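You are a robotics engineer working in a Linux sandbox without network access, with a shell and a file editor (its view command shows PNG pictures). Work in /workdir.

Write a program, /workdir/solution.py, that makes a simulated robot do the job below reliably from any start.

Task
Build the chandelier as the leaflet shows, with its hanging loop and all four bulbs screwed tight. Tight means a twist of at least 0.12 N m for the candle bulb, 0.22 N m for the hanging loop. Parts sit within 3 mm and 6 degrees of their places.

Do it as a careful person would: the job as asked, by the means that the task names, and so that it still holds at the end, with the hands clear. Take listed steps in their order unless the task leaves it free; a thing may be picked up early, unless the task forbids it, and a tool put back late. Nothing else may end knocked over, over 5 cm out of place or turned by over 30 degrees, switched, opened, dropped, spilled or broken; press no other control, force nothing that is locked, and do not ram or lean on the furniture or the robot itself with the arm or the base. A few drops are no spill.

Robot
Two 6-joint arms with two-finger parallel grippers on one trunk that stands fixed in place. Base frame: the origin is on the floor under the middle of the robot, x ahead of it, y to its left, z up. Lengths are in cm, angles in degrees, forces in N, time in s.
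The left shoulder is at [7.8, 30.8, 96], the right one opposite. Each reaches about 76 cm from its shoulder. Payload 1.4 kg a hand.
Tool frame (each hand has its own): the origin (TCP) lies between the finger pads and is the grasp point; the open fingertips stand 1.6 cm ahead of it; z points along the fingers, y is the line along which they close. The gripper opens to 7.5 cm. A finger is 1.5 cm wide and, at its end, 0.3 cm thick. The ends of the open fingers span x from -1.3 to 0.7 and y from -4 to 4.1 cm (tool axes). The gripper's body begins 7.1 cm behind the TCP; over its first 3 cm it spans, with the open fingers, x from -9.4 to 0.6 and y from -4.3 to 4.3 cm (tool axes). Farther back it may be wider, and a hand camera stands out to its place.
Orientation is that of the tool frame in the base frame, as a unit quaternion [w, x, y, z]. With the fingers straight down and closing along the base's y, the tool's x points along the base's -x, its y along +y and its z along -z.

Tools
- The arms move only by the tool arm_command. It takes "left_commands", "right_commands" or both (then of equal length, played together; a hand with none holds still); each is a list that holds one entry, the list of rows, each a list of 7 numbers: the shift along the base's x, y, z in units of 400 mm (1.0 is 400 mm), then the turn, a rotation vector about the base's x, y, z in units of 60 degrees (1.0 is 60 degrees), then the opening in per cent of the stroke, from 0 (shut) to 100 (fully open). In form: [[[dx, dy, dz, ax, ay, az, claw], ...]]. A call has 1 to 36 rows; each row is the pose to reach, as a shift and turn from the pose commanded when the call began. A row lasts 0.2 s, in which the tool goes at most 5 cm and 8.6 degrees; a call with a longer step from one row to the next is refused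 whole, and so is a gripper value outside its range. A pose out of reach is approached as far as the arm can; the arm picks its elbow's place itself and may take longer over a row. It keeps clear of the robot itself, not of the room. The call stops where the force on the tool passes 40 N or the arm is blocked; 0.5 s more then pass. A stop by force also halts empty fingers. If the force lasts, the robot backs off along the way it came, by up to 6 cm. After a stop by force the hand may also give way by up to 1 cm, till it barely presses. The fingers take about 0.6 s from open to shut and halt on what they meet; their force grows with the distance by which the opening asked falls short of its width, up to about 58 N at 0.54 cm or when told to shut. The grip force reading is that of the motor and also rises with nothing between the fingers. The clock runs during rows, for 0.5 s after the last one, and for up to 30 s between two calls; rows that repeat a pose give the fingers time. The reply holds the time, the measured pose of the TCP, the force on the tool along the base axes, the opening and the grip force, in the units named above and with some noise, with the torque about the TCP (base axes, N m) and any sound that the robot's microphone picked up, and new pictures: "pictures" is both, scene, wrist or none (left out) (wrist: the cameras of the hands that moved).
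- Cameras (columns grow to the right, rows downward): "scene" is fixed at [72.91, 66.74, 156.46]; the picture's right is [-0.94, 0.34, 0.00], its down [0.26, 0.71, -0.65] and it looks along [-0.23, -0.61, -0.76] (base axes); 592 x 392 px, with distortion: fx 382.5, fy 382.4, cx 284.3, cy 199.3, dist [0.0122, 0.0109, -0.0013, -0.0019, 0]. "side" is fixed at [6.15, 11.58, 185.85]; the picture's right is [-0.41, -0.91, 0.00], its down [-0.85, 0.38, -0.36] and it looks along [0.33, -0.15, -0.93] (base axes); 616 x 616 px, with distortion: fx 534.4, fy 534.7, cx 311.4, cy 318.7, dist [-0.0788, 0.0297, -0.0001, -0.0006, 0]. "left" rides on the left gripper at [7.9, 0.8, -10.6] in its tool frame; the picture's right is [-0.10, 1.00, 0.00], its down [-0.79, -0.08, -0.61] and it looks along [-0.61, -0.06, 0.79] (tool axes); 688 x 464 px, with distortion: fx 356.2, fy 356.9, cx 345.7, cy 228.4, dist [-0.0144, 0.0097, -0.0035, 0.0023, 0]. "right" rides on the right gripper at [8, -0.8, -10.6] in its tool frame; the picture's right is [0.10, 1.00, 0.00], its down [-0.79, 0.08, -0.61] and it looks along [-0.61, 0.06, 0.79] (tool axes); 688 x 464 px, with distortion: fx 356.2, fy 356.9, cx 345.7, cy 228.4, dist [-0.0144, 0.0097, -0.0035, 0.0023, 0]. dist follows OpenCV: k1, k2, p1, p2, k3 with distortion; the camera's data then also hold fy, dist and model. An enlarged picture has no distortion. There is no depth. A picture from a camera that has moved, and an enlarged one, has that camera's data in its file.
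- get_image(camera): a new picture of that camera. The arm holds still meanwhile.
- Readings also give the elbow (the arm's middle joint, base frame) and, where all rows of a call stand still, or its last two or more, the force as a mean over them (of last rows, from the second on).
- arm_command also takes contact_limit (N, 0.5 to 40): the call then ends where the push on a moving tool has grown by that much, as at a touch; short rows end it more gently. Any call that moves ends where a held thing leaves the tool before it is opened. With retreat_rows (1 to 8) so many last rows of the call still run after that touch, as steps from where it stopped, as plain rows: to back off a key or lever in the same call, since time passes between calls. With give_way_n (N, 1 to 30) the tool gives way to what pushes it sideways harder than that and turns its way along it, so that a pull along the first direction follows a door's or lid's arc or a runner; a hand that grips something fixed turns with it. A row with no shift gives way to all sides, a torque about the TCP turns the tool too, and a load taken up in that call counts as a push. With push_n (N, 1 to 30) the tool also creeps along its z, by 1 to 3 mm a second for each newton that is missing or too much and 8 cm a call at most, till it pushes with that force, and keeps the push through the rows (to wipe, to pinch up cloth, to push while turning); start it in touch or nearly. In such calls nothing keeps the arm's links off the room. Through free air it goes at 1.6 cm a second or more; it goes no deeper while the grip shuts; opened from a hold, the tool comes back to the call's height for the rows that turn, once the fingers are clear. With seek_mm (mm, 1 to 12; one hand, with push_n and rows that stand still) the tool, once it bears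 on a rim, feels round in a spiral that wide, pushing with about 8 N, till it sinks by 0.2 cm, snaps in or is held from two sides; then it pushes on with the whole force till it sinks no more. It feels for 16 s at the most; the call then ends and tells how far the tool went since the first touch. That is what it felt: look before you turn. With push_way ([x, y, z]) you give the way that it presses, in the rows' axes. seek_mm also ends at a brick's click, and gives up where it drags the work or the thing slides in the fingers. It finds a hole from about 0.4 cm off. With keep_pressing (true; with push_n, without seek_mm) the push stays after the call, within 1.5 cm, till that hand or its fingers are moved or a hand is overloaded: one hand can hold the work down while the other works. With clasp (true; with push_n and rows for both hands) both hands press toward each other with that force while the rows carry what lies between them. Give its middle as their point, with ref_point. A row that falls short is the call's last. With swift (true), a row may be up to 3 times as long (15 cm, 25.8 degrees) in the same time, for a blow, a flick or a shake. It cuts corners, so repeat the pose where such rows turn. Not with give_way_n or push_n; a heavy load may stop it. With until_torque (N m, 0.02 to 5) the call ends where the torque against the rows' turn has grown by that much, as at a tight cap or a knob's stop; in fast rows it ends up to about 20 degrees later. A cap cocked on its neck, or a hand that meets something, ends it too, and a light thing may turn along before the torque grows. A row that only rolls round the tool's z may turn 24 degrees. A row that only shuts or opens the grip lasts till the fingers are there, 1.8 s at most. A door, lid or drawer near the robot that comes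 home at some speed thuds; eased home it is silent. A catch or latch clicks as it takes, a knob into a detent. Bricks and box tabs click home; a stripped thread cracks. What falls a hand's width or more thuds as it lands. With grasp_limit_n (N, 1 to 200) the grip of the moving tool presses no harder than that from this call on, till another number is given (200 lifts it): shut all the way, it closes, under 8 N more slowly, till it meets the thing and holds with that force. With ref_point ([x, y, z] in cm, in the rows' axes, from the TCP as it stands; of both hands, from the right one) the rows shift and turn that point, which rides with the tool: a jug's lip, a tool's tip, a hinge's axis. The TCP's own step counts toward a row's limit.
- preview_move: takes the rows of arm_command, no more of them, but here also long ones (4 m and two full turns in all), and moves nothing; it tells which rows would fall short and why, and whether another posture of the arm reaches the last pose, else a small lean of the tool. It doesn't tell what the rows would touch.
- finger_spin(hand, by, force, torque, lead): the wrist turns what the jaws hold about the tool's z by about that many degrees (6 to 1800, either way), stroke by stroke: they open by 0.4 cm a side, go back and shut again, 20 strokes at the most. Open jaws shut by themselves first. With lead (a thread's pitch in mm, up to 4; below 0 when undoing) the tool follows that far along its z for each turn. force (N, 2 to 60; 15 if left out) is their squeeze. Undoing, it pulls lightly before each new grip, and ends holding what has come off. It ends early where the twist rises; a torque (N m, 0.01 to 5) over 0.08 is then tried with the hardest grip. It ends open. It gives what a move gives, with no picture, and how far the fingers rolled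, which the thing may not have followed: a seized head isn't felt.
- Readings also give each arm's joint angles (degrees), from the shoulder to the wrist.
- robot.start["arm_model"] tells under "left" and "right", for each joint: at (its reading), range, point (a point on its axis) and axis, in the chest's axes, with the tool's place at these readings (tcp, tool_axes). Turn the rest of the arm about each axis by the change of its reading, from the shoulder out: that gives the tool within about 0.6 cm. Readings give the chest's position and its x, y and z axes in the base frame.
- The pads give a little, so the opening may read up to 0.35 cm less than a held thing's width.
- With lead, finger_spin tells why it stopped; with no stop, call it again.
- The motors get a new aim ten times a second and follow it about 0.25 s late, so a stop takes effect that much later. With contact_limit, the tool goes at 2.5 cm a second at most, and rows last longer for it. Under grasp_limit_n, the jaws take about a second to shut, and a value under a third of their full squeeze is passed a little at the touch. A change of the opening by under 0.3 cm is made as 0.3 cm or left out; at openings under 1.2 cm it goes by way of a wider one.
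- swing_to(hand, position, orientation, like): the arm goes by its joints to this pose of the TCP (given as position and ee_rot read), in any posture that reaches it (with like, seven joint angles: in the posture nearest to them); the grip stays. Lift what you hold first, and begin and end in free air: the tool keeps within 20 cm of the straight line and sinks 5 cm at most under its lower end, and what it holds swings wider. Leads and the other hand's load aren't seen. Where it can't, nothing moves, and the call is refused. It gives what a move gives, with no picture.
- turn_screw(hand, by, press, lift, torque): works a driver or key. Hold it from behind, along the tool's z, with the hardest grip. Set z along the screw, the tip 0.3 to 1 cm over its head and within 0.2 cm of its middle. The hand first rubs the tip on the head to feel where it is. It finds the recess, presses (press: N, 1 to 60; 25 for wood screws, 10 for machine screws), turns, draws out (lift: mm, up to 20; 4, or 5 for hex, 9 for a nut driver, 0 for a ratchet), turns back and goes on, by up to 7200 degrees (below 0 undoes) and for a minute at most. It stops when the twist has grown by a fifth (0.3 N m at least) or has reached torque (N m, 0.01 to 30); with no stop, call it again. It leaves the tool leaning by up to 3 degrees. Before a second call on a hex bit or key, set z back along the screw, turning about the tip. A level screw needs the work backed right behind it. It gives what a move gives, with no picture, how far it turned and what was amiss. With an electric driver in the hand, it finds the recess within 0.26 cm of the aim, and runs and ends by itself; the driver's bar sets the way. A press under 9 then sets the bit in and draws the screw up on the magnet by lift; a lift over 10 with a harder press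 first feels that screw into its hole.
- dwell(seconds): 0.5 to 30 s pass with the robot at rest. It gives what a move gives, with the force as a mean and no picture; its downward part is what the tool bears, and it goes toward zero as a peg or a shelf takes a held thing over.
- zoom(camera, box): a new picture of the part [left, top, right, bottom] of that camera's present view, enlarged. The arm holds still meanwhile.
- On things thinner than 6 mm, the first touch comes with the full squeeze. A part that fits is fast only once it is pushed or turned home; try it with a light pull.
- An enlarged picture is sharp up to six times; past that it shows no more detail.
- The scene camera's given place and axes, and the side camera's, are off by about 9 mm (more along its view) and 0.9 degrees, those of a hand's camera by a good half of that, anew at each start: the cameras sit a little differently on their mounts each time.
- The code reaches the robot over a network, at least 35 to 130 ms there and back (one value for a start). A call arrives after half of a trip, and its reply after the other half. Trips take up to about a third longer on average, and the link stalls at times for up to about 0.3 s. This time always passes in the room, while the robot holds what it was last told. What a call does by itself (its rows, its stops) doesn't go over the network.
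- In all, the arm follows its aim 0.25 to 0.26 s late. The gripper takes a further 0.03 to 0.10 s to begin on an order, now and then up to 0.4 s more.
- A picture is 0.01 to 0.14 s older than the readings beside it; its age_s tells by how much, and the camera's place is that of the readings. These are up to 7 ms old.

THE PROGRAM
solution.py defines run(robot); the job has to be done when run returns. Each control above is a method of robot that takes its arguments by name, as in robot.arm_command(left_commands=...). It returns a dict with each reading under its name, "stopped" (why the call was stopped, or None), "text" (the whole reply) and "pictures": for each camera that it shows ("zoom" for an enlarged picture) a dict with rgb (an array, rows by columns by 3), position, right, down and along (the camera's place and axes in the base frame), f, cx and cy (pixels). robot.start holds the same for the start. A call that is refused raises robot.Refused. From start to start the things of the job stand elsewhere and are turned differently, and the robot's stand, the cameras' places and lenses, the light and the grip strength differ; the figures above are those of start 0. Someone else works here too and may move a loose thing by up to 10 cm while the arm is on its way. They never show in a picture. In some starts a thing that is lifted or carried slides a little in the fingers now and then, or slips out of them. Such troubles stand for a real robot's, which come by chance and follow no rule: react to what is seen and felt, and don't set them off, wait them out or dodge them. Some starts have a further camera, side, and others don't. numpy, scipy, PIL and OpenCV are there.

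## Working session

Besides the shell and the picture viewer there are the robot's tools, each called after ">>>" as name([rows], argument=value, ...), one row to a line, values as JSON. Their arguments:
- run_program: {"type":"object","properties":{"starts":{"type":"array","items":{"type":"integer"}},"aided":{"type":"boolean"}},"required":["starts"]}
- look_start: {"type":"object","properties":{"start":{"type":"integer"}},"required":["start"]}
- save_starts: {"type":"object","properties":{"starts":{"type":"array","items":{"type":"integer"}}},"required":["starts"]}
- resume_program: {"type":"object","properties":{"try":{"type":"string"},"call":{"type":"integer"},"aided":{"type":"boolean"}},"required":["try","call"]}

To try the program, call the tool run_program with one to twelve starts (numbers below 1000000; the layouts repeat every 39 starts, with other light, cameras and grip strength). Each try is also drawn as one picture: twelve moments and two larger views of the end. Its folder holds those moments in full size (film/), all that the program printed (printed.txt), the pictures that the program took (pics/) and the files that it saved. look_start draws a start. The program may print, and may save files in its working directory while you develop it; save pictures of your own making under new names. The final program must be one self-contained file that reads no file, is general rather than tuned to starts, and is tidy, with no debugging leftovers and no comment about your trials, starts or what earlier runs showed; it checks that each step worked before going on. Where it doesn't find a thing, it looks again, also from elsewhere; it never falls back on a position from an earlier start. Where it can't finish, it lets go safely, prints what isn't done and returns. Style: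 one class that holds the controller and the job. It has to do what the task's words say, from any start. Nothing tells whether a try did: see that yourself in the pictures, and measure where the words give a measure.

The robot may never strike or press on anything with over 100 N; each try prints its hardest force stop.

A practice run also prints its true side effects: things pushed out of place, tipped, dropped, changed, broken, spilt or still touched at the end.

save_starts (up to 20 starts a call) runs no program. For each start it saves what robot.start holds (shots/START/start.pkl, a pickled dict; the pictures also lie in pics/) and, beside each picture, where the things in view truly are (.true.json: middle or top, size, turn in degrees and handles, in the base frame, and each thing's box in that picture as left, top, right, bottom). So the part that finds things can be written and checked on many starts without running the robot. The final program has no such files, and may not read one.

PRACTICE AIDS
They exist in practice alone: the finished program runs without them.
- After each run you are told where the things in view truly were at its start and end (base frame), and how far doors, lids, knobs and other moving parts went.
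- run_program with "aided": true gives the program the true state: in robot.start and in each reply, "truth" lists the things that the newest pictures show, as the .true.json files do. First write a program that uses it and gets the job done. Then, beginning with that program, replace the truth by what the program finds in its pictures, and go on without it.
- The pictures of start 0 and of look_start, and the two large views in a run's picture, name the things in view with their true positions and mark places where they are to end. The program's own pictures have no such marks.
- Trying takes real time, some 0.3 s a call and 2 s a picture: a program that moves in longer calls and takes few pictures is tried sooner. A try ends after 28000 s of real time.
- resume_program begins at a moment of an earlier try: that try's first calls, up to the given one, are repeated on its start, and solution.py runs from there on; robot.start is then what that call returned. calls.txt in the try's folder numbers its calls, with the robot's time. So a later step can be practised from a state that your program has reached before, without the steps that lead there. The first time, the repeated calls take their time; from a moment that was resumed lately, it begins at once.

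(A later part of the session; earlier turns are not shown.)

```bash
cd /workdir; cat src/c_see.py src/d_arm.py
```

```text
# ---------------------------------------------------------------- pictures

CHANNELS = np.array([[0.33, 0.45, 0.22], [0.9, -0.9, 0.0], [0.4, 0.4, -0.8]], np.float32)
COARSE = (0.5, 0.4, 0.3, 0.2, 0.15)
FINE = (0.25, 0.2, 0.15, 0.1, 0.1, 0.06, 0.06, 0.04, 0.04)


def view_of(picture):
    """A picture as an ideal pinhole view."""
    rgb = picture["rgb"]
    f, cx, cy = picture["f"], picture["cx"], picture["cy"]
    if picture.get("dist") is not None:
        lens = np.array([[f, 0, cx], [0, picture.get("fy", f), cy], [0, 0, 1]])
        ideal = np.array([[f, 0, cx], [0, f, cy], [0, 0, 1]])
        maps = cv2.initUndistortRectifyMap(lens, np.array(picture["dist"], float), None, ideal,
                                           rgb.shape[1::-1], cv2.CV_32FC1)
        rgb = cv2.remap(rgb, *maps, cv2.INTER_CUBIC, borderMode=cv2.BORDER_REPLICATE)
    u, _, v = np.linalg.svd(np.array([picture["right"], picture["down"], picture["along"]], float).T)
    return Record(rgb=rgb, f=f, centre=np.array([cx, cy]), size=np.array(rgb.shape[1::-1]),
                  frame=pose(picture["position"], u @ v), blockers=[], maps={})


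def project(view, points):
    """Pixels and depths of points."""
    local = carry(inverse(view.frame), points)
    depth = np.maximum(local[..., 2], 0.5)
    return view.centre + view.f * local[..., :2] / depth[..., None], local[..., 2]


def in_sight(view, points, own=None, border=4):
    """Which points lie in the picture and behind none of the view's blockers."""
    pixels, depth = project(view, points)
    seen = (depth > 2) & (pixels > border).all(1) & (pixels < view.size - 1 - border).all(1)
    eye = view.frame[:3, 3]
    rays = unit(points - eye)
    for blocker in view.blockers:
        if blocker is not own:
            middle = carry(blocker.frame, blocker.shape.middle) - eye
            near = seen & (middle @ middle - (rays @ middle) ** 2 < blocker.shape.radius ** 2)
            if near.any():
                back = inverse(blocker.frame)
                seen[near] = ~hides(blocker.shape, carry(back, points[near]), carry(back, eye))
    return seen


def outline(view, shape, frame, own=None):
    """The visible edge samples of a shape at a pose: their places in the shape, pixels and normals."""
    points, normals, valid = contour(shape, carry(inverse(frame), view.frame[:3, 3]))
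    whole = valid.sum()
    valid[valid] = in_sight(view, carry(frame, points[valid]), own)
    pixels, depth = project(view, carry(frame, points[valid]))
    across = unit((normals[valid] @ frame[:3, :3].T @ view.frame[:3, :3])[:, :2])
    return Record(points=points[valid], pixels=pixels, across=across, share=len(pixels) / max(whole, 1),
                  scale=view.f / depth.mean() if len(depth) else 1.0)


def sample(image, pixels, border=cv2.BORDER_REPLICATE):
    pixels = np.asarray(pixels, np.float32)
    return cv2.remap(image, pixels, None, cv2.INTER_LINEAR, borderMode=border)


def tones(view, sigma=0.5):
    """The picture in lightness and two colour differences, blurred by about sigma pixels."""
    level = int(round(np.log2(max(sigma, 0.5))))
    if level not in view.maps:
        blurred = cv2.GaussianBlur(view.rgb.astype(np.float32), (0, 0), np.hypot(0.8, 2.0 ** level * (level >= 0)))
        view.maps[level] = cv2.transform(blurred, CHANNELS)
    return view.maps[level]


def snap(view, drawn, reach):
    """For each drawn sample, the offset to the likeliest edge within reach (pixels) and its weight (0 to 1)."""
    stride = max(0.5, reach / 10)
    count = int(np.ceil(reach / stride)) + 2
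    offsets = np.arange(-count, count + 1) * stride
    image = tones(view, stride * 0.9)
    pixels = drawn.pixels[:, None] + offsets[None, :, None] * drawn.across[:, None]
    along = (drawn.across @ [[0, 1], [-1, 0]])[:, None] * max(1.5, stride * 1.5)
    profile = (sample(image, pixels) + sample(image, pixels + along) + sample(image, pixels - along)) / 3
    slope = np.linalg.norm(profile[:, 2:] - profile[:, :-2], axis=2) / (2 * stride)
    clear = slope * max(1.0, stride) / (profile[:, 1:-1, 0] + 40) / 0.02
    clear = clear ** 2 / (1 + clear ** 2)
    middle = slope[:, 1:-1]
    peaks = (middle >= slope[:, 2:]) & (middle > slope[:, :-2])
    nearness = np.exp(-0.5 * (offsets[2:-2] / (0.6 * reach)) ** 2)
    best = (peaks * np.sqrt(middle) * clear[:, 1:-1] * nearness).argmax(1)
    rows = np.arange(len(best))
    before, at, after = slope[rows, best], slope[rows, best + 1], slope[rows, best + 2]
    fraction = np.clip(0.5 * (before - after) / np.minimum(before - 2 * at + after, -1e-6), -0.5, 0.5)
    offset = offsets[best + 2] + fraction * stride
    return offset, clear[rows, best + 1] * peaks[rows, best] / (1 + (offset / (0.4 * reach)) ** 2) ** 2


def edge_field(view, shrink):
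    """For each pixel of the shrunken picture: how clear an edge it has, and its direction as a doubled angle."""
    key = ("edges", shrink)
    if key not in view.maps:
        image = tones(view)
        if shrink > 1:
            image = cv2.resize(image, None, fx=1 / shrink, fy=1 / shrink, interpolation=cv2.INTER_AREA)
        dx, dy = (cv2.Sobel(image, cv2.CV_32F, k, 1 - k) / 8 / (image[..., :1] + 40) for k in (1, 0))
        xx, xy, yy = (cv2.transform(product, np.ones((1, 3))) for product in (dx * dx, dx * dy, dy * dy))
        clear = 1 / (xx + yy + 0.025 ** 2)
        view.maps[key] = np.dstack([(xx + yy) * clear, (xx - yy) * clear, 2 * xy * clear, np.ones_like(xx)])
    return view.maps[key]


def match(field, shrink, pixels, across):
    """How well edges with these normals agree with an edge field at the pixels, and whether they are in sight."""
    clear, cosine, sine, seen = cv2.split(sample(field, (pixels + 0.5) / shrink - 0.5, cv2.BORDER_CONSTANT))
    x, y = across.astype(np.float32).T
    agree = 0.5 + 0.5 * (cosine * (x * x - y * y) + sine * (2 * x * y)) / (clear + 1e-6)
    agree *= agree
    return clear * (agree * agree - 0.27) / 0.73, seen


def support(view, drawn):
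    """How well the picture bears out an outline, from about 0 to 1."""
    if len(drawn.pixels) < 6:
        return 0.0
    shrink = max(1, int(drawn.scale / 16))
    return float(match(edge_field(view, shrink), shrink, drawn.pixels[None], drawn.across)[0].mean())


def slide(view, drawn, reach, shrink):
    """The shift in pixels that lays the drawn edges best on the picture's, and how well."""
    count = int(np.ceil(reach / shrink))
    shifts = np.mgrid[-count:count + 1, -count:count + 1].reshape(2, -1).T.astype(np.float32)
    some = np.linspace(0, len(drawn.pixels) - 1, min(len(drawn.pixels), 200)).astype(int)
    pixels = drawn.pixels[some].astype(np.float32) + shifts[:, None] * shrink
    score = match(edge_field(view, shrink), shrink, pixels, drawn.across[some])[0].mean(1)
    score *= 1 - 0.2 * (shifts ** 2).sum(1) / count ** 2
    return shifts[score.argmax()] * float(shrink), float(score.max())


def leverage(view, points, across, pivot):
    """How far the samples move along their normals (pixels) for a nudge about the pivot."""
    local = carry(inverse(view.frame), points)
    pull = np.c_[across, -(across * local[:, :2]).sum(1) / local[:, 2]] * (view.f / local[:, 2:])
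    pull = pull @ view.frame[:3, :3].T
    return np.c_[pull, np.radians(np.cross(points - pivot, pull))]


def fit(views, shape, frame, spread, reaches=FINE, own=None, pivot=None, play=0.0):
    """Nudge a shape about a pivot, within the spread of each coordinate, till its outline lies on the views' edges.

    With play (cm) it is first slid that far over the first view."""
    centre = pose(shape.middle if pivot is None else pivot)
    prior, start = np.diag(np.array(spread, float) ** -2), frame @ centre
    for stage, reach in enumerate((0.1,) * (play > 0) + tuple(reaches)):
        sliding = play > 0 and stage == 0
        pivot = frame @ centre
        stiffness, pull = prior.copy(), -prior @ gap(pivot, start)
        for view in views[:1] if sliding else views:
            drawn = outline(view, shape, frame, own)
            if len(drawn.pixels) >= 6:
                pixels = max(1.5, reach * drawn.scale)
                lever = leverage(view, carry(frame, drawn.points), drawn.across, pivot[:3, 3])
                if sliding:
                    shift = slide(view, drawn, play * drawn.scale, max(1, int(drawn.scale / 10)))[0]
                    offset, weight, lever[:, 3:] = drawn.across @ shift, 1.0, 0.0
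                else:
                    offset, weight = snap(view, drawn, pixels)
                weighted = lever.T * weight * min(1, 12 / reach / len(lever)) / (0.8 * pixels) ** 2
                stiffness, pull = stiffness + weighted @ lever, pull + weighted @ offset
        frame = nudge(pivot, np.linalg.solve(stiffness, pull)) @ inverse(centre)
    return frame


def rating_of(views, shape, frame, own=None):
    """The support for a shape at a pose over the views, and how many whole outlines of it they show."""
    drawings = [outline(view, shape, frame, own) for view in views]
    shares = sum(drawn.share for drawn in drawings)
    return sum(support(view, drawn) * drawn.share for view, drawn in zip(views, drawings)) / max(shares, 1e-3), shares


def best_fit(views, shape, frames, spread, reaches=FINE, own=None, **how):
    """The best of the fits that begin at these poses, with its rating and the outlines in sight."""
    fits = [fit(views, shape, frame, spread, reaches, own, **how) for frame in frames]
    return max(((frame, *rating_of(views, shape, frame, own)) for frame in fits),
               key=lambda result: result[1] * min(result[2], 0.8) ** 0.3)


def aspect(shape, eye):
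    """A few samples of the shape's outline as seen from about this direction."""
    key = tuple(np.floor(unit(eye - shape.middle) * 6) + 0.5)
    if key not in shape.aspects:
        points, normals, valid = contour(shape, shape.middle + unit(key) * max(40, 2 * shape.radius))
        some = np.flatnonzero(valid)
        some = some[np.linspace(0, len(some) - 1, min(len(some), 48)).astype(int)]
        shape.aspects[key] = np.array([points[some], normals[some]], np.float32)
    return shape.aspects[key]


def evidence(view, field, shrink, shape, frame, shifts):
    """For each shift of a shape's pose: the support in an edge field and the share of its outline in sight."""
    points, normals = aspect(shape, carry(inverse(frame), view.frame[:3, 3]))
    seen = inverse(view.frame) @ frame
    local, moves = carry(seen, points).astype(np.float32), (shifts @ view.frame[:3, :3]).astype(np.float32)
    zoom = np.float32(view.f) / np.maximum(local[:, 2] + moves[:, 2:], 1)
    pixels = np.dstack([(local[:, k] + moves[:, k:k + 1]) * zoom + np.float32(view.centre[k]) for k in (0, 1)])
    value, sight = match(field, shrink, pixels, unit((normals @ seen[:3, :3].T)[:, :2]))
    return value.mean(1), sight.mean(1)


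def wood(view):
    """For each pixel of the picture shrunk by four, whether it has the warm colour of the table."""
    if "wood" not in view.maps:
        red, _, blue = cv2.split(cv2.resize(view.rgb, None, fx=0.25, fy=0.25, interpolation=cv2.INTER_AREA) + 1e-3)
        warmth = (red - blue) / red * (red > 45)
        warm = warmth[warmth > 0.25]
        view.maps["wood"] = (warmth > (np.median(warm) - 0.12 if len(warm) else 0.25)).astype(np.float32)
    return view.maps["wood"]


# ---------------------------------------------------------------- the arms

SIDE = {"left": 1, "right": -1}
OTHER = {"left": "right", "right": "left"}
LOWEST = np.array([-148.0, -88.0, 24.0, -88.0, 2.0, -118.0])
HIGHEST = np.array([173.0, 118.0, 175.0, 88.0, 178.0, 118.0])
UPPER_ARM, FOREARM, WRIST, HAND = 26.4, np.array([24.5, 0.0, 6.0]), 7.41, np.array([4.4, 0.0, 16.62])
STROKE = 7.5
# The joints' stiffness (N m a radian), and how far friction makes them trail (degrees, and degrees per N m of load).
STIFFNESS = np.array([80.0, 80.0, 80.0, 10.0, 10.0, 10.0])
LAG, LAG_BY_LOAD = np.array([0.18, 0.12, 0.23, 0.13, 0.34, 0.22]), np.array([0.0, 0.072, 0.04, 0.316, 0.0, 0.0])
# The errors of an arm: joint zeros (6), shift (3) and tilt (2) of its foot, sag of the pitch joints (3),
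# play of the first joint, shift (3) and turn (3) of the camera on its mount.
ERROR_MEAN = np.r_[np.zeros(11), 0.04, 0.1, 0.2, 0.135, np.zeros(6)]
ERROR_SPREAD = np.r_[0.5, 0.8, 1.2, 1.8, 1.4, 2.2, 0.8, 0.4, 0.5, 0.5, 1.2, 0.03, 0.1, 0.2, 0.02,
                     0.45, 0.45, 0.45, 0.35, 0.35, 0.35]


def about(axis, angles):
    """Rotation matrices about the x (0), y (1) or z (2) axis for an array of angles."""
    angles = np.radians(np.asarray(angles, float))
    result = np.zeros(angles.shape + (3, 3))
    i, j = (axis + 1) % 3, (axis + 2) % 3
    result[..., axis, axis] = 1
    result[..., i, i] = result[..., j, j] = np.cos(angles)
    result[..., j, i] = np.sin(angles)
    result[..., i, j] = -np.sin(angles)
    return result


def poses(places, axes):
    places, axes = np.asarray(places, float), np.asarray(axes, float)
    result = np.zeros(np.broadcast_shapes(places.shape[:-1], axes.shape[:-2]) + (4, 4))
    result[..., :3, :3], result[..., :3, 3], result[..., 3, 3] = axes, places, 1
    return result


def foot(hand):
    return np.array([6.0, 30.0 * SIDE[hand], 96.0])


def links(hand, joints):
    """The frames of upper arm, forearm, wrist and tool for joint angles (any leading dimensions)."""
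    q = np.moveaxis(np.asarray(joints, float), -1, 0)
    side = SIDE[hand]
    slew = about(2, -side * q[0])
    upper = slew @ about(1, q[1])
    fore = upper @ about(1, q[2] - 90)
    wrist = fore @ about(1, q[3] - 90)
    tool = wrist @ about(0, side * (q[4] - 90)) @ about(2, side * q[5]) @ DOWN
    shoulder = foot(hand) + 2.0 * slew[..., 0]
    elbow = shoulder + UPPER_ARM * upper[..., 2]
    pitch = elbow + fore @ FOREARM
    knuckle = pitch - WRIST * wrist[..., 2]
    return poses(shoulder, upper), poses(elbow, fore), poses(pitch, wrist), poses(knuckle + tool @ HAND, tool)


def joints_for(hand, tool):
    """Joint angles for tool poses; past the arm's reach the elbow's angle falls below its range."""
    side = SIDE[hand]
    knuckle = tool[..., :3, 3] - tool[..., :3, :3] @ HAND - foot(hand)
    slew = np.degrees(np.arctan2(knuckle[..., 1], knuckle[..., 0]))
    local = about(2, -slew) @ tool[..., :3, :3] @ DOWN
    pitch = np.arctan2(local[..., 0, 2], local[..., 2, 2])
    yaw = -np.arcsin(np.clip(local[..., 1, 2], -1, 1))
    roll = np.arctan2(local[..., 1, 0], local[..., 1, 1])
    out = np.hypot(knuckle[..., 0], knuckle[..., 1]) - 2.0 + WRIST * np.sin(pitch)
    up = knuckle[..., 2] + WRIST * np.cos(pitch)
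    span = np.hypot(out, up)
    cosine = (UPPER_ARM ** 2 + span ** 2 - FOREARM @ FOREARM) / (2 * UPPER_ARM * span)
    lean = np.arctan2(out, up) - np.arccos(np.clip(cosine, -1, 1))
    fore = np.arctan2(FOREARM[2], FOREARM[0]) - np.arctan2(up - UPPER_ARM * np.cos(lean), out - UPPER_ARM * np.sin(lean))
    angles = np.degrees([lean, fore - lean, pitch - fore, side * yaw, side * roll])
    return np.stack([-side * slew, angles[0], wrap(angles[1]) + 90, wrap(angles[2] + 90), angles[3] + 90, angles[4]], -1)


def joint_room(joints):
    return np.minimum(joints - LOWEST, HIGHEST - joints).min(-1)


def weight_torques(hand, joints):
    """The torques (N m) with which the arm's own weight loads its joints."""
    upper, fore, wrist, tool = links(hand, joints)
    places = [frame[..., :3, 3] for frame in (upper, fore, wrist)] + [tool[..., :3, 3] - tool[..., :3, :3] @ (HAND - 3 * Z)]
    out = [(place * about(2, -SIDE[hand] * joints[..., 0])[..., 0]).sum(-1) * 0.098 for place in places]
    masses = [(1.4, (out[0] + out[1]) / 2), (0.9, (out[1] + out[2]) / 2), (0.4, out[2]), (0.9, out[3])]
    torques = np.zeros(np.shape(joints))
    for k, first in enumerate((0, 1, 3)):
        torques[..., k + 1] = sum(mass * (place - out[k]) for mass, place in masses[first:])
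    return torques


def joint_errors(hand, joints, errors, play):
    """How far the joints truly stand from their readings."""
    return errors[:6] + np.r_[0, errors[11:14], 0, 0] * weight_torques(hand, joints) - np.eye(6)[0] * errors[14] * play


def joint_commands(hand, path, sides, force):
    """What to command so that the soft joints follow a path from these sides while the TCP exerts a force."""
    levers = links(hand, path[:, None] + np.eye(6))[3][..., :3, 3] - links(hand, path)[3][:, None, :3, 3]
    bend = np.degrees(np.degrees(levers @ force) / 100 / STIFFNESS)
    return np.clip(path + bend + sides * (LAG + LAG_BY_LOAD * np.abs(weight_torques(hand, path))), LOWEST - 1, HIGHEST + 1)


def foot_error(hand, errors):
    return nudge(pose(foot(hand)), np.r_[errors[6:11], 0]) @ pose(-foot(hand))


def true_tool(hand, joints, errors, play=0.0):
    """Where the tool truly is at these joint readings."""
    return foot_error(hand, errors) @ links(hand, joints + joint_errors(hand, joints, errors, play))[3]


def readings_for(hand, tool, errors, play=0.0):
    """The joint readings at which the tool truly has these poses."""
    joints = joints_for(hand, inverse(foot_error(hand, errors)) @ tool)
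    return joints - joint_errors(hand, joints - errors[:6], errors, play)


def aim(yaw, tilt=0.0, lean=0.0):
    """Tool axes: fingers down, tilted forward along the heading yaw, and leant about that heading."""
    return about(2, yaw) @ about(0, lean) @ about(1, -np.asarray(tilt)) @ DOWN
```

```bash
cd /workdir; cat src/e_parts.py src/f_map.py
```

```text
# ---------------------------------------------------------------- the kit

TABLE = 74.0
ON_TABLE = (1.0, 1.0, 0.01, 0.02, 0.02, 10.0)
HUB_TOP, STEM_TOP, SLOT_AT = 3.56, 18.4, 3.0
TUBE_AT, TUBE_TOP, TENON_FOOT = 9.6, 12.2, 1.5
RACK_TOP, RACK_PITCH, BLOCK_TOP, BLOCK_HOLE_AT = 0.6, 5.2, 1.9, 3.2
PIN = 1.39
RACK_PLACES = [pose([0, (k - 1.5) * RACK_PITCH, RACK_TOP]) for k in range(4)]
BLOCK_HOLES = [pose(turn(Z * 90 * k) @ (X + Y) * BLOCK_HOLE_AT) for k in range(4)]


def lying(along, height, dip, roll=0.0):
    """The rest of a part on its side: the point along its axis lies at this height and the axis dips toward x."""
    return pose(height * Z, turn(Y * (90 + dip)) @ turn(Z * roll)) @ pose(-along * Z)


def upturned(height):
    return pose(height * Z, turn(X * 180))


def kind(name, count, shape, rests, period=0, grips=(), squeeze=40, fallen=(), tone=(0.0, 9.0), yaws=None):
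    """A sort of thing. It looks the same when turned about its z by the period, or by any angle if that is 0.

    It is found in one of its rests, or in a fallen one after a mishap. A grip is the point on an upright axis
    where the pads meet it, how far ahead of the TCP that lies, and its width there. The tone bounds its lightness
    as a share of the table's, and the yaws how it may be turned.
    """
    return Record(name=name, count=count, shape=shape, rests=rests, period=period, grips=grips, squeeze=squeeze,
                  fallen=list(fallen), tone=tone, yaws=yaws, grasps=None)


def hub_shape():
    corners = [(SLOT_AT + 1.03 * a, 0.63 * b, HUB_TOP) for a, b in ((-1, -1), (1, -1), (1, 1), (-1, 1))]
    slot = [line(corners[k - 1], corners[k], Z, 8 if k % 2 else 5) for k in range(4)]
    return union(lathe([(0, 0), (5.17, 0), (5.17, HUB_TOP), (0, HUB_TOP)], [1, 2]),
                 lathe([(0, HUB_TOP), (0.49, HUB_TOP), (0.49, STEM_TOP - 1.2), (0.49, STEM_TOP - 0.6), (0.49, STEM_TOP),
                        (0, STEM_TOP)], []), marks(ring(0.49, STEM_TOP, 20)),
                 *[marks(*slot, frame=pose(axes=turn(Z * 90 * k))) for k in range(4)])


def arm_shape():
    tube = pose(TUBE_AT * X)
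    profile = [(0, 0), (0.88, 0), (0.88, 5.17), (1.35, 5.17), (1.35, 5.57), (0.88, 5.57), (0.88, TUBE_TOP),
               (0.62, TUBE_TOP), (0.62, 10.9), (0, 10.9)]
    return union(lathe(profile, [1, 3, 4, 5, 6, 7], tube), marks(ring(0.88, 10.6), frame=tube),
                 box((-0.95, -0.575, 3.65), (TUBE_AT, 0.575, 4.75)), box((-1.0, -0.57, TENON_FOOT), (1.0, 0.57, 3.65)))


def loop_shape():
    angles = np.radians(np.arange(15, 360, 30))
    return union(lathe([(0.55, 0), (1.36, 0), (1.36, 2.0), (0, 2.0), (0, 1.3), (0.55, 1.3)], [0, 1, 2]),
                 lathe(np.c_[1.68 + 0.37 * np.cos(angles), 0.37 * np.sin(angles)], [], pose(3.58 * Z, turn(X * 90))))


def block_shape():
    hole = ring(0.67, BLOCK_TOP)
    hole[:, 6:9] = Z
    return union(box((-5.5, -5.5, 0), (5.5, 5.5, BLOCK_TOP)), *[marks(hole, frame=place) for place in BLOCK_HOLES])


def rack_shape():
    pockets = [hull(list(itertools.product((-1.8, 1.8), (y - 1.4, y + 1.4), (0, 3.0))))
               for y in (np.arange(4) - 1.5) * RACK_PITCH]
    return union(box((-2.5, -10.3, 0), (10.8, 10.3, RACK_TOP)), *pockets)


STANDING = [np.eye(4)]
HUB = kind("hub", 1, hub_shape(), STANDING, 90, [((0, 0, z), 0.0, 0.98) for z in (9.0, 13.0, 15.5)], 200)
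ARM = kind("arm", 4, arm_shape(), [pose(RACK_TOP * Z - 5 * X)], 360,
           [((TUBE_AT, 0, 10.2), 0.0, 1.76), ((TUBE_AT, 0, 11.0), 0.3, 1.76)], 200)
COVER = kind("hub cover", 1, union(lathe([(0.57, 0), (4.39, 0), (4.39, 0.39), (1.6, 1.3), (1.6, 3.0), (0.57, 3.0)],
                                         [1, 2, 3, 4, 5])), STANDING, 0, [((0, 0, 2.4), 0.7, 3.2)])
COLUMN = kind("oak column", 1, union(lathe([(0.57, 0), (1.21, 0), (1.74, 1.46), (2.0, 2.92), (1.61, 5.36), (1.2, 7.8),
                                            (0.57, 7.8)], [0, 1, 5, 6])), STANDING, 0, [((0, 0, 2.92), 0.2, 4.0)],
              fallen=[lying(2.92, 2.0, 9.0)])
COLLAR = kind("brass collar", 1, union(lathe([(0.57, 0), (1.8, 0), (1.8, 1.09), (0.9, 1.6), (0.57, 1.6)], [0, 1, 2, 4])),
              STANDING, 0, [((0, 0, 0.9), 0.9, 3.6), ((0, 0, 1.1), 1.0, 3.6)])
LOOP = kind("hanging loop", 1, loop_shape(), [lying(2.5, 1.11, 15.7, 90.0)], 180, [((0, 0, 0.85), 0.5, 2.72)],
            fallen=STANDING, tone=(0.0, 0.58))
CUP = kind("candle cup", 4, union(lathe([(0.97, 0), (2.32, 0), (2.65, 0.75), (2.65, 1.7), (2.34, 1.7), (2.34, 1.2),
                                         (0.97, 1.2)], [0, 1, 3, 4, 5, 6])), STANDING, 0, [((0, 0, 1.3), 0.7, 5.3)])
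SLEEVE = kind("candle sleeve", 4, union(lathe([(0.97, 0), (1.25, 0), (1.25, 5.2), (0.97, 5.2)], [0, 1, 2, 3])),
              STANDING, 0, [((0, 0, 3.0), 0.0, 2.5)], 20, fallen=[lying(2.6, 1.25, 0.0)])
BULB = kind("candle bulb", 4, union(lathe([(0, 0), (0.5, 0), (0.5, PIN), (0.9, PIN), (1.455, 2.78), (1.67, 4.0),
                                           (1.62, 5.2), (1.31, 6.5), (0.77, 8.0), (0.15, 9.1), (0, 9.1)], [1, 2, 3])),
            [lying(4.5, 1.64, 2.6)], 0, [((0, 0, 4.4), 0.4, 3.34), ((0, 0, 4.4), 0.9, 3.34)], 20, tone=(0.7, 9.0))
BLOCK = kind("bulb block", 1, block_shape(), STANDING, 90)
RACK = kind("rack", 1, rack_shape(), STANDING, 360)
FULL_RACK = kind("rack of arms", 1, union(RACK.shape, *[moved(ARM.shape, place) for place in RACK_PLACES]),
                 [pose(-5 * X)], 360)
LEAFLET = kind("leaflet", 1, union(box((0, -21.1, 0), (0.3, 21.1, 31.4), 1.5)), [pose(0.2 * Z, turn(Y * 30))], 360,
               yaws=(-16, 16))
AT_START = (HUB, FULL_RACK, COVER, COLUMN, COLLAR, LOOP, CUP, SLEEVE, BULB, BLOCK)


def seat(sort, base, frame, mouth, drops=(), twist=0.0):
    """A part's place in the frame of its base, which is the hub or the part on another seat.

    The part first meets the base when it is higher by the mouth. It is let go at one of the drops above its place,
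    or, with a twist (N m) to reach, where its thread begins."""
    return Record(kind=sort, base=base, frame=frame, mouth=mouth, drops=drops or (mouth - 0.5,), twist=twist, part=None)


def leaflet_steps():
    """The seats in the leaflet's order, step by step."""
    def on_stem(sort, height, *more):
        return [seat(sort, None, pose(height * Z), STEM_TOP - height, *more)]

    def on_tubes(sort, height, *more):
        return [seat(sort, arm, pose([TUBE_AT, 0, height]), TUBE_TOP - height, *more) for arm in arms]

    arms = [seat(ARM, None, pose(axes=turn(Z * 90 * k)) @ pose(SLOT_AT * X), HUB_TOP - TENON_FOOT, (0.15,)) for k in range(4)]
    return [arms, on_stem(COVER, 4.75, (0.8, 2.6, 4.4)), on_stem(COLUMN, 7.75, (0.5, 2.2)), on_stem(COLLAR, 15.55, (0.4,)),
            on_stem(LOOP, 17.15, (), 0.22), on_tubes(CUP, 5.57, (0.5, 1.8)), on_tubes(SLEEVE, 6.77, (0.5, 1.8)),
            on_tubes(BULB, TUBE_TOP - 1.36, (), 0.12)]


def thing(sort, frame, holder=None):
    """A thing of a kind: loose, standing in a holder, or on a seat of the chandelier."""
    return Record(kind=sort, shape=sort.shape, frame=frame, holder=holder, seat=None, rating=0.0, sightings=0.0)


def middle_of(item):
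    return carry(item.frame, item.shape.middle)


def overlap(one, other):
    """How deep two things lie in each other; below zero, about how far they are apart."""
    apart = length(middle_of(one) - middle_of(other)) - one.shape.radius - other.shape.radius
    if apart > FIELD_REACH or one.holder is other or other.holder is one:
        return -FIELD_REACH
    return -min(distance_to(b.shape, carry(inverse(b.frame) @ a.frame, np.vstack([a.shape.skin, a.shape.middle]))).min()
                for a, b in ((one, other), (other, one)))


def is_upright(frame):
    return abs(frame[2, 2]) > 0.95


def is_round(sort, frame):
    """Whether turning the thing about the vertical changes nothing."""
    return not sort.period and is_upright(frame)


# ---------------------------------------------------------------- the hands

MOUNT = {"left": pose([7.952, 0.755, -10.654], turn([-28.4, -31.38, 91.76])),
         "right": pose([7.961, -0.774, -10.623], turn([-30.57, -27.7, 81.11]))}


def hand_shape(opening):
    """What the hand hides from its own camera."""
    finger = np.array([(-0.8, 0, 1.7), (0.9, 0, 1.7), (0.9, 0.7, 1.7), (-0.8, 0.7, 1.7), (0.9, 0, -7), (0.9, 3.3, -7),
                       (-9.5, 0, -5.3), (-9.5, 3, -5.3), (0.9, 1.2, -1.3)]) + (opening / 2 - 0.15) * Y
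    return union(hull(finger), hull(finger * (1, -1, 1)), hull(list(itertools.product((-9.6, 0.8), (-7, 7), (-6.3, -12)))))


# ---------------------------------------------------------------- finding things

SLACK = np.array([0.05, 0.05, 0.05, 0.08, 0.08, 0.08])
TILE = 16.0


def camera_pose(hand, joints, errors, play):
    return true_tool(hand, joints, errors, play) @ nudge(MOUNT[hand], errors[15:])


def camera_slopes(view, errors):
    """The camera's pose for a view by the arm's errors, and how it changes with each of them."""
    frame = camera_pose(view.hand, view.joints, errors, view.play)
    changed = [camera_pose(view.hand, view.joints, errors + 1e-3 * step, view.play) for step in np.eye(len(errors))]
    turns = np.array(changed)[:, :3, :3] @ frame[:3, :3].T
    shifts = np.array(changed)[:, :3, 3] - frame[:3, 3]
    return frame, np.c_[shifts, np.degrees(turns[:, (2, 0, 1), (1, 2, 0)])].T / 1e-3


def block_view(view, things):
    """Tell a view what may hide things from it."""
    view.blockers = [Record(shape=hand_shape(view.opening), frame=view.frame @ inverse(view.mount))] + list(things)


def register(view, things, covariance):
    """Move a view's camera, as far as its covariance allows, till the known things lie on their edges."""
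    block_view(view, things)
    drawings = [(item, outline(view, item.shape, item.frame, item)) for item in things]
    if sum(len(drawn.pixels) for _, drawn in drawings) < 30:
        return
    points = np.vstack([carry(item.frame, drawn.points) for item, drawn in drawings])
    drawn = Record(pixels=project(view, points)[0], across=np.vstack([drawn.across for _, drawn in drawings]))
    start, prior = view.frame, np.linalg.inv(covariance)

    def pull_toward(offset, weight):
        lever = -leverage(view, points, drawn.across, view.frame[:3, 3])
        weighted = lever.T * weight
        step = np.linalg.solve(prior + weighted @ lever, weighted @ offset - prior @ gap(view.frame, start))
        view.frame = nudge(view.frame, step)
        drawn.pixels = project(view, points)[0]

    lever = leverage(view, points, drawn.across, start[:3, 3])
    reach = np.clip(4 * np.sqrt(((lever @ covariance) * lever).sum(1).mean()), 14, 90)
    shrink, centre, choices = 3 if reach > 30 else 2, drawn.pixels.mean(0), []
    for angle in np.arange(-int(reach / 18), int(reach / 18) + 1) * 1.6:
        spin = turn(Z * angle)[:2, :2]
        turned = Record(pixels=(drawn.pixels - centre) @ spin.T + centre, across=drawn.across @ spin.T)
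        shift, score = slide(view, turned, reach, shrink)
        choices.append((score, turned.pixels + shift))
    target = max(choices, key=lambda choice: choice[0])[1]
    for _ in range(2):
        pull_toward(((target - drawn.pixels) * drawn.across).sum(1), 5 / len(points))
    for pixels in (9, 7, 6, 5, 4, 4, 3, 3, 2, 2):
        offset, weight = snap(view, drawn, pixels)
        pull_toward(offset, weight / pixels ** 2)


def trace(view, things, play=0):
    """Note in a view where it shows the edges of the things, and how well; each may be off by play pixels."""
    block_view(view, things)
    view.traces = []
    for item in things:
        drawn = outline(view, item.shape, item.frame, item)
        if drawn.share > 0.15 and len(drawn.pixels) >= 12 and drawn.scale > 4.5:
            if play:
                drawn.pixels += slide(view, drawn, play, 1)[0]
            offset, weight = snap(view, drawn, 2.5)
            view.traces.append(Record(item=item, points=drawn.points, across=drawn.across, weight=weight,
                                      lines=(drawn.pixels * drawn.across).sum(1) + offset,
                                      support=support(view, drawn), share=drawn.share * min(1, drawn.scale / 9)))


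def rate(views, things):
    """Rate each thing by the support that it has over the views."""
    for item in things:
        traces = [(t.support, t.share) for view in views for t in view.traces if t.item is item]
        supports, shares = np.reshape(traces, (-1, 2)).T
        item.sightings = shares.sum()
        item.rating = supports @ shares / (shares.sum() + 0.05)


def adjust(views, things, errors, rounds=3):
    """Bring the arms' errors, the views' cameras and the things' places into agreement with the traced edges.

    Returns the covariance of each arm's errors."""
    count = len(ERROR_MEAN)
    arms = {hand: np.arange(count) + count * k for k, hand in enumerate(SIDE)}
    places = {id(item): 2 * count + 6 * len(views) + 3 * k + np.arange(3) for k, item in enumerate(things)}
    size = 2 * count + 6 * len(views) + 3 * len(things)
    for later in range(rounds):
        stiffness, pull = np.eye(size) * 1e-2, np.zeros(size)

        def add(index, lever, weight, miss):
            stiffness[np.ix_(index, index)] += (lever.T * weight) @ lever
            pull[index] += (lever.T * weight) @ miss

        for hand, index in arms.items():
            add(index, np.eye(count), ERROR_SPREAD ** -2, ERROR_MEAN - errors[hand])
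        for k, view in enumerate(views):
            camera = 2 * count + 6 * k + np.arange(6)
            expected, slopes = camera_slopes(view, errors[view.hand])
            miss = gap(view.frame, expected)
            doubt = 1 + np.mean((miss / SLACK) ** 2) / 4 * (later > 0)
            add(np.r_[arms[view.hand], camera], np.c_[slopes, -np.eye(6)], SLACK ** -2 / doubt, miss)
            for t in view.traces:
                if id(t.item) in places and t.support > 0.15:
                    points = carry(t.item.frame, t.points)
                    miss = t.lines - (project(view, points)[0] * t.across).sum(1)
                    own = leverage(view, points, t.across, t.item.frame[:3, 3])[:, (0, 1, 5)]
                    own[:, 2] *= not is_round(t.item.kind, t.item.frame)
                    weight = t.weight * min(1, 40 / len(points)) / (1 + (miss / 1.5) ** 2)
                    lever = np.c_[-leverage(view, points, t.across, view.frame[:3, 3]), own]
                    add(np.r_[camera, places[id(t.item)]], lever, weight, miss)
        step = np.linalg.solve(stiffness, pull)
        for hand, index in arms.items():
            errors[hand] = errors[hand] + step[index]
        for k, view in enumerate(views):
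            view.frame = nudge(view.frame, step[2 * count + 6 * k:][:6])
        for item in things:
            x, y, yaw = step[places[id(item)]]
            item.frame = nudge(item.frame, np.array([x, y, 0, 0, 0, yaw]))
    held = np.linalg.inv(stiffness[:size - 3 * len(things), :size - 3 * len(things)])
    return {hand: held[np.ix_(index, index)] for hand, index in arms.items()}


def open_field(view):
    """A view's edges at about five pixels a cm, without those on or next to its blockers."""
    shrink = 2 if view.frame[2, 3] > TABLE + 26 else 3
    field = edge_field(view, shrink)
    v, u = np.mgrid[0:view.size[1]:6, 0:view.size[0]:6] + 2.5
    rays = np.c_[(np.c_[u.ravel(), v.ravel()] - view.centre) / view.f, np.ones(u.size)]
    free = in_sight(view, carry(view.frame, rays * 150), border=-6).reshape(u.shape).astype(np.float32)
    free = cv2.resize(cv2.erode(free, np.ones((3, 3))), None, fx=6 / shrink, fy=6 / shrink)
    return field * free[:field.shape[0], :field.shape[1], None], shrink


def wood_share(view, points):
    """The share of the points in a view's picture that lie on the table's colour."""
    pixels = project(view, points[in_sight(view, points)])[0]
    return sample(wood(view), pixels[None] / 4).mean() if len(pixels) > 3 else 0.0


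def looks_right(view, item):
    """Whether a thing has the table around it and the lightness of its kind, or is too hidden to tell."""
    drawn = outline(view, item.shape, item.frame, item)
    if drawn.share < 0.4:
        return True
    around = ring(item.shape.radius + 2, 0, 24)[:, :3] + np.r_[middle_of(item)[:2], TABLE]
    light = tones(view)[..., 0]
    table = np.median(light[2::4, 2::4][wood(view)[:light.shape[0] // 4, :light.shape[1] // 4] > 0.5])
    inside = np.median(sample(light, (drawn.pixels - 0.3 * drawn.scale * drawn.across)[None]))
    return wood_share(view, around) > 0.25 and item.kind.tone[0] < inside / table < item.kind.tone[1]


def guesses(views, things, wanted, centres, least):
    """Likely poses for the wanted (kind, rest) pairs in the tiles around the centres, where no known thing is."""
    fields = [open_field(view) for view in views]
    busy = [cv2.GaussianBlur(field[..., 0], (0, 0), 6) for field, _ in fields]
    grid = np.c_[np.mgrid[-TILE / 2:TILE / 2:0.5, -TILE / 2:TILE / 2:0.5].reshape(2, -1).T, np.zeros(int(2 * TILE) ** 2)]
    found = []
    for centre in centres:
        centre = np.r_[centre[:2], TABLE]
        useful, worth = [], np.zeros(len(grid), bool)
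        for view, (field, shrink), edges in zip(views, fields, busy):
            ray = centre - view.frame[:3, 3]
            pixels = project(view, centre + grid + 1.5 * Z)[0][None]
            lively = sample(edges, pixels / shrink, cv2.BORDER_CONSTANT)[0] > 0.06
            on_wood = sample(wood(view), pixels / 4, cv2.BORDER_CONSTANT).mean()
            if length(ray) < 66 and -ray[2] > 0.5 * length(ray) and lively.any() and on_wood > 0.1:
                useful.append((on_wood / length(ray), view, field, shrink))
                worth |= lively
        useful = sorted(useful, key=lambda entry: -entry[0])[:4]
        worth &= (clearances((centre + grid + Z)[:, None], np.zeros(1), things) > 0.9).all(1)
        for sort, rest in wanted if worth.any() else ():
            span = sort.yaws or (0, sort.period if is_upright(rest) else 360)
            yaws = [0] if is_round(sort, rest) else np.arange(*span, min(15, 45 / sort.shape.radius))
            frames = [pose(centre, turn(Z * yaw)) @ rest for yaw in yaws]
            scores = []
            for frame in frames:
                value, sight = sum(np.array(evidence(*entry[1:], sort.shape, frame, grid[worth])) for entry in useful)
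                scores.append(value / (sight + 0.3) * (sight > 0.45))
            scores, shifts = np.array(scores), grid[worth]
            for _ in range(3):
                turned, shifted = np.unravel_index(scores.argmax(), scores.shape)
                if scores[turned, shifted] > least:
                    found.append(thing(sort, pose(shifts[shifted]) @ frames[turned]))
                    found[-1].rating = scores[turned, shifted]
                    scores[:, np.linalg.norm(shifts - shifts[shifted], axis=1) < 2.5] = 0
    return found


def views_of(views, item, count=4):
    """The nearest views that show a thing."""
    good = [view for view in views if in_sight(view, carry(item.frame, item.shape.skin[::3]), item).mean() > 0.3]
    return sorted(good, key=lambda view: length(view.frame[:3, 3] - middle_of(item)))[:count]


def polish(views, item, spread=ON_TABLE, play=0.0):
    """Fit a thing closely. One that lies on its side is also tried turned, shifted and end for end."""
    frames = [item.frame]
    if not is_upright(item.frame) and item.kind.yaws is None:
        along = unit(item.frame[:3, 2] * (1, 1, 0))
        frames += [pose(along * shift) @ spun(item.frame, middle_of(item), angle)
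                   for angle, shift in ((-12, 0), (12, 0), (0, -0.8), (0, 0.8), (180, -0.4), (180, 0.4))]
    item.frame, item.rating, item.sightings = best_fit(views, item.shape, frames, spread, COARSE + FINE[3:6], item, play=play)


def discover(views, things, wanted, centres, least):
    """Things of the wanted (kind, rest) pairs that the views show besides the known ones, the best first."""
    for view in views:
        block_view(view, things)
    rough = sorted(guesses(views, things, wanted, centres, 0.45 * least), key=lambda item: -item.rating)
    if any(sort is BULB for sort, _ in wanted):
        rough += [thing(BULB, raised(block.frame @ hole, BLOCK_TOP - PIN), block)
                  for block in things if block.kind is BLOCK for hole in BLOCK_HOLES]
    found = []
    for item in rough:
        good = views_of(views, item)
        if good and (item.holder or sum(other.kind is item.kind for other, _ in found) < item.kind.count + 2):
            item.frame, item.rating, item.sightings = best_fit(good, item.shape, [item.frame], ON_TABLE, COARSE)
            if item.rating * min(1, item.sightings / 0.8) > 0.75 * least:
                polish(good, item)
            if item.rating * min(1, item.sightings / 0.8) > least and looks_right(good[0], item):
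                found.append((item, good))
    kept = []
    for item, good in sorted(found, key=lambda entry: -entry[0].rating * entry[0].shape.radius ** 0.2):
        for view in good:
            block_view(view, list(things) + kept)
        apart = all(overlap(item, other) < 0.35 for other in list(things) + kept)
        if apart and rating_of(good, item.shape, item.frame)[1] > 0.65 * item.sightings:
            kept.append(item)
    return kept


def wood_votes(views, points):
    """For a grid of points: 1 where the views show wood, -1 where they show something else, 0 where unseen."""
    votes = np.zeros(points.shape[:2])
    for view in views:
        seen = in_sight(view, points.reshape(-1, 3)).reshape(votes.shape)
        votes += seen * (2 * sample(wood(view), project(view, points)[0] / 4 - 0.375) - 1)
    return np.clip(votes, -1, 1)


def table_bounds(views):
    """The near edge and the two ends of the table."""
    xs, ys = np.arange(8.0, 56.0), np.arange(-90.0, 90.0)
    votes = wood_votes(views, np.dstack([*np.meshgrid(xs, ys, indexing="ij"), np.full((len(xs), len(ys)), TABLE)])) - 0.05
    along = np.cumsum(votes[xs > 30].sum(0))
    right, left = along[ys < 0].argmin(), (ys < 0).sum() + along[ys >= 0].argmax()
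    near = np.cumsum(votes[:, right:left].sum(1)).argmin()
    return Record(near=xs[near] + 0.5, right=ys[right] + 0.5, left=ys[left] + 0.5, top=TABLE)


def find_leaflet(views, things):
    """The leaflet, if it shows. Its edges give its plane, and the wood beside it gives its two ends."""
    centres = [(x, y) for x in (58, 58 + TILE) for y in np.arange(-1.5, 2) * TILE]
    found = discover(views, things, [(LEAFLET, LEAFLET.rests[0])], centres, 0.2)[:1]
    for leaflet in found:
        for view in views:
            block_view(view, things)
        shifts = np.arange(-45, 45.1, 0.5)
        votes = wood_votes(views, carry(leaflet.frame, [[(0, y, z) for y in shifts] for z in (1, 2, 3)])).sum(0)
        leaflet.frame = leaflet.frame @ pose(Y * shifts[np.convolve(votes, np.ones(4 * 21 + 1), "same").argmin()])
        polish(views_of(views, leaflet), leaflet, play=0.8)
    return found
```

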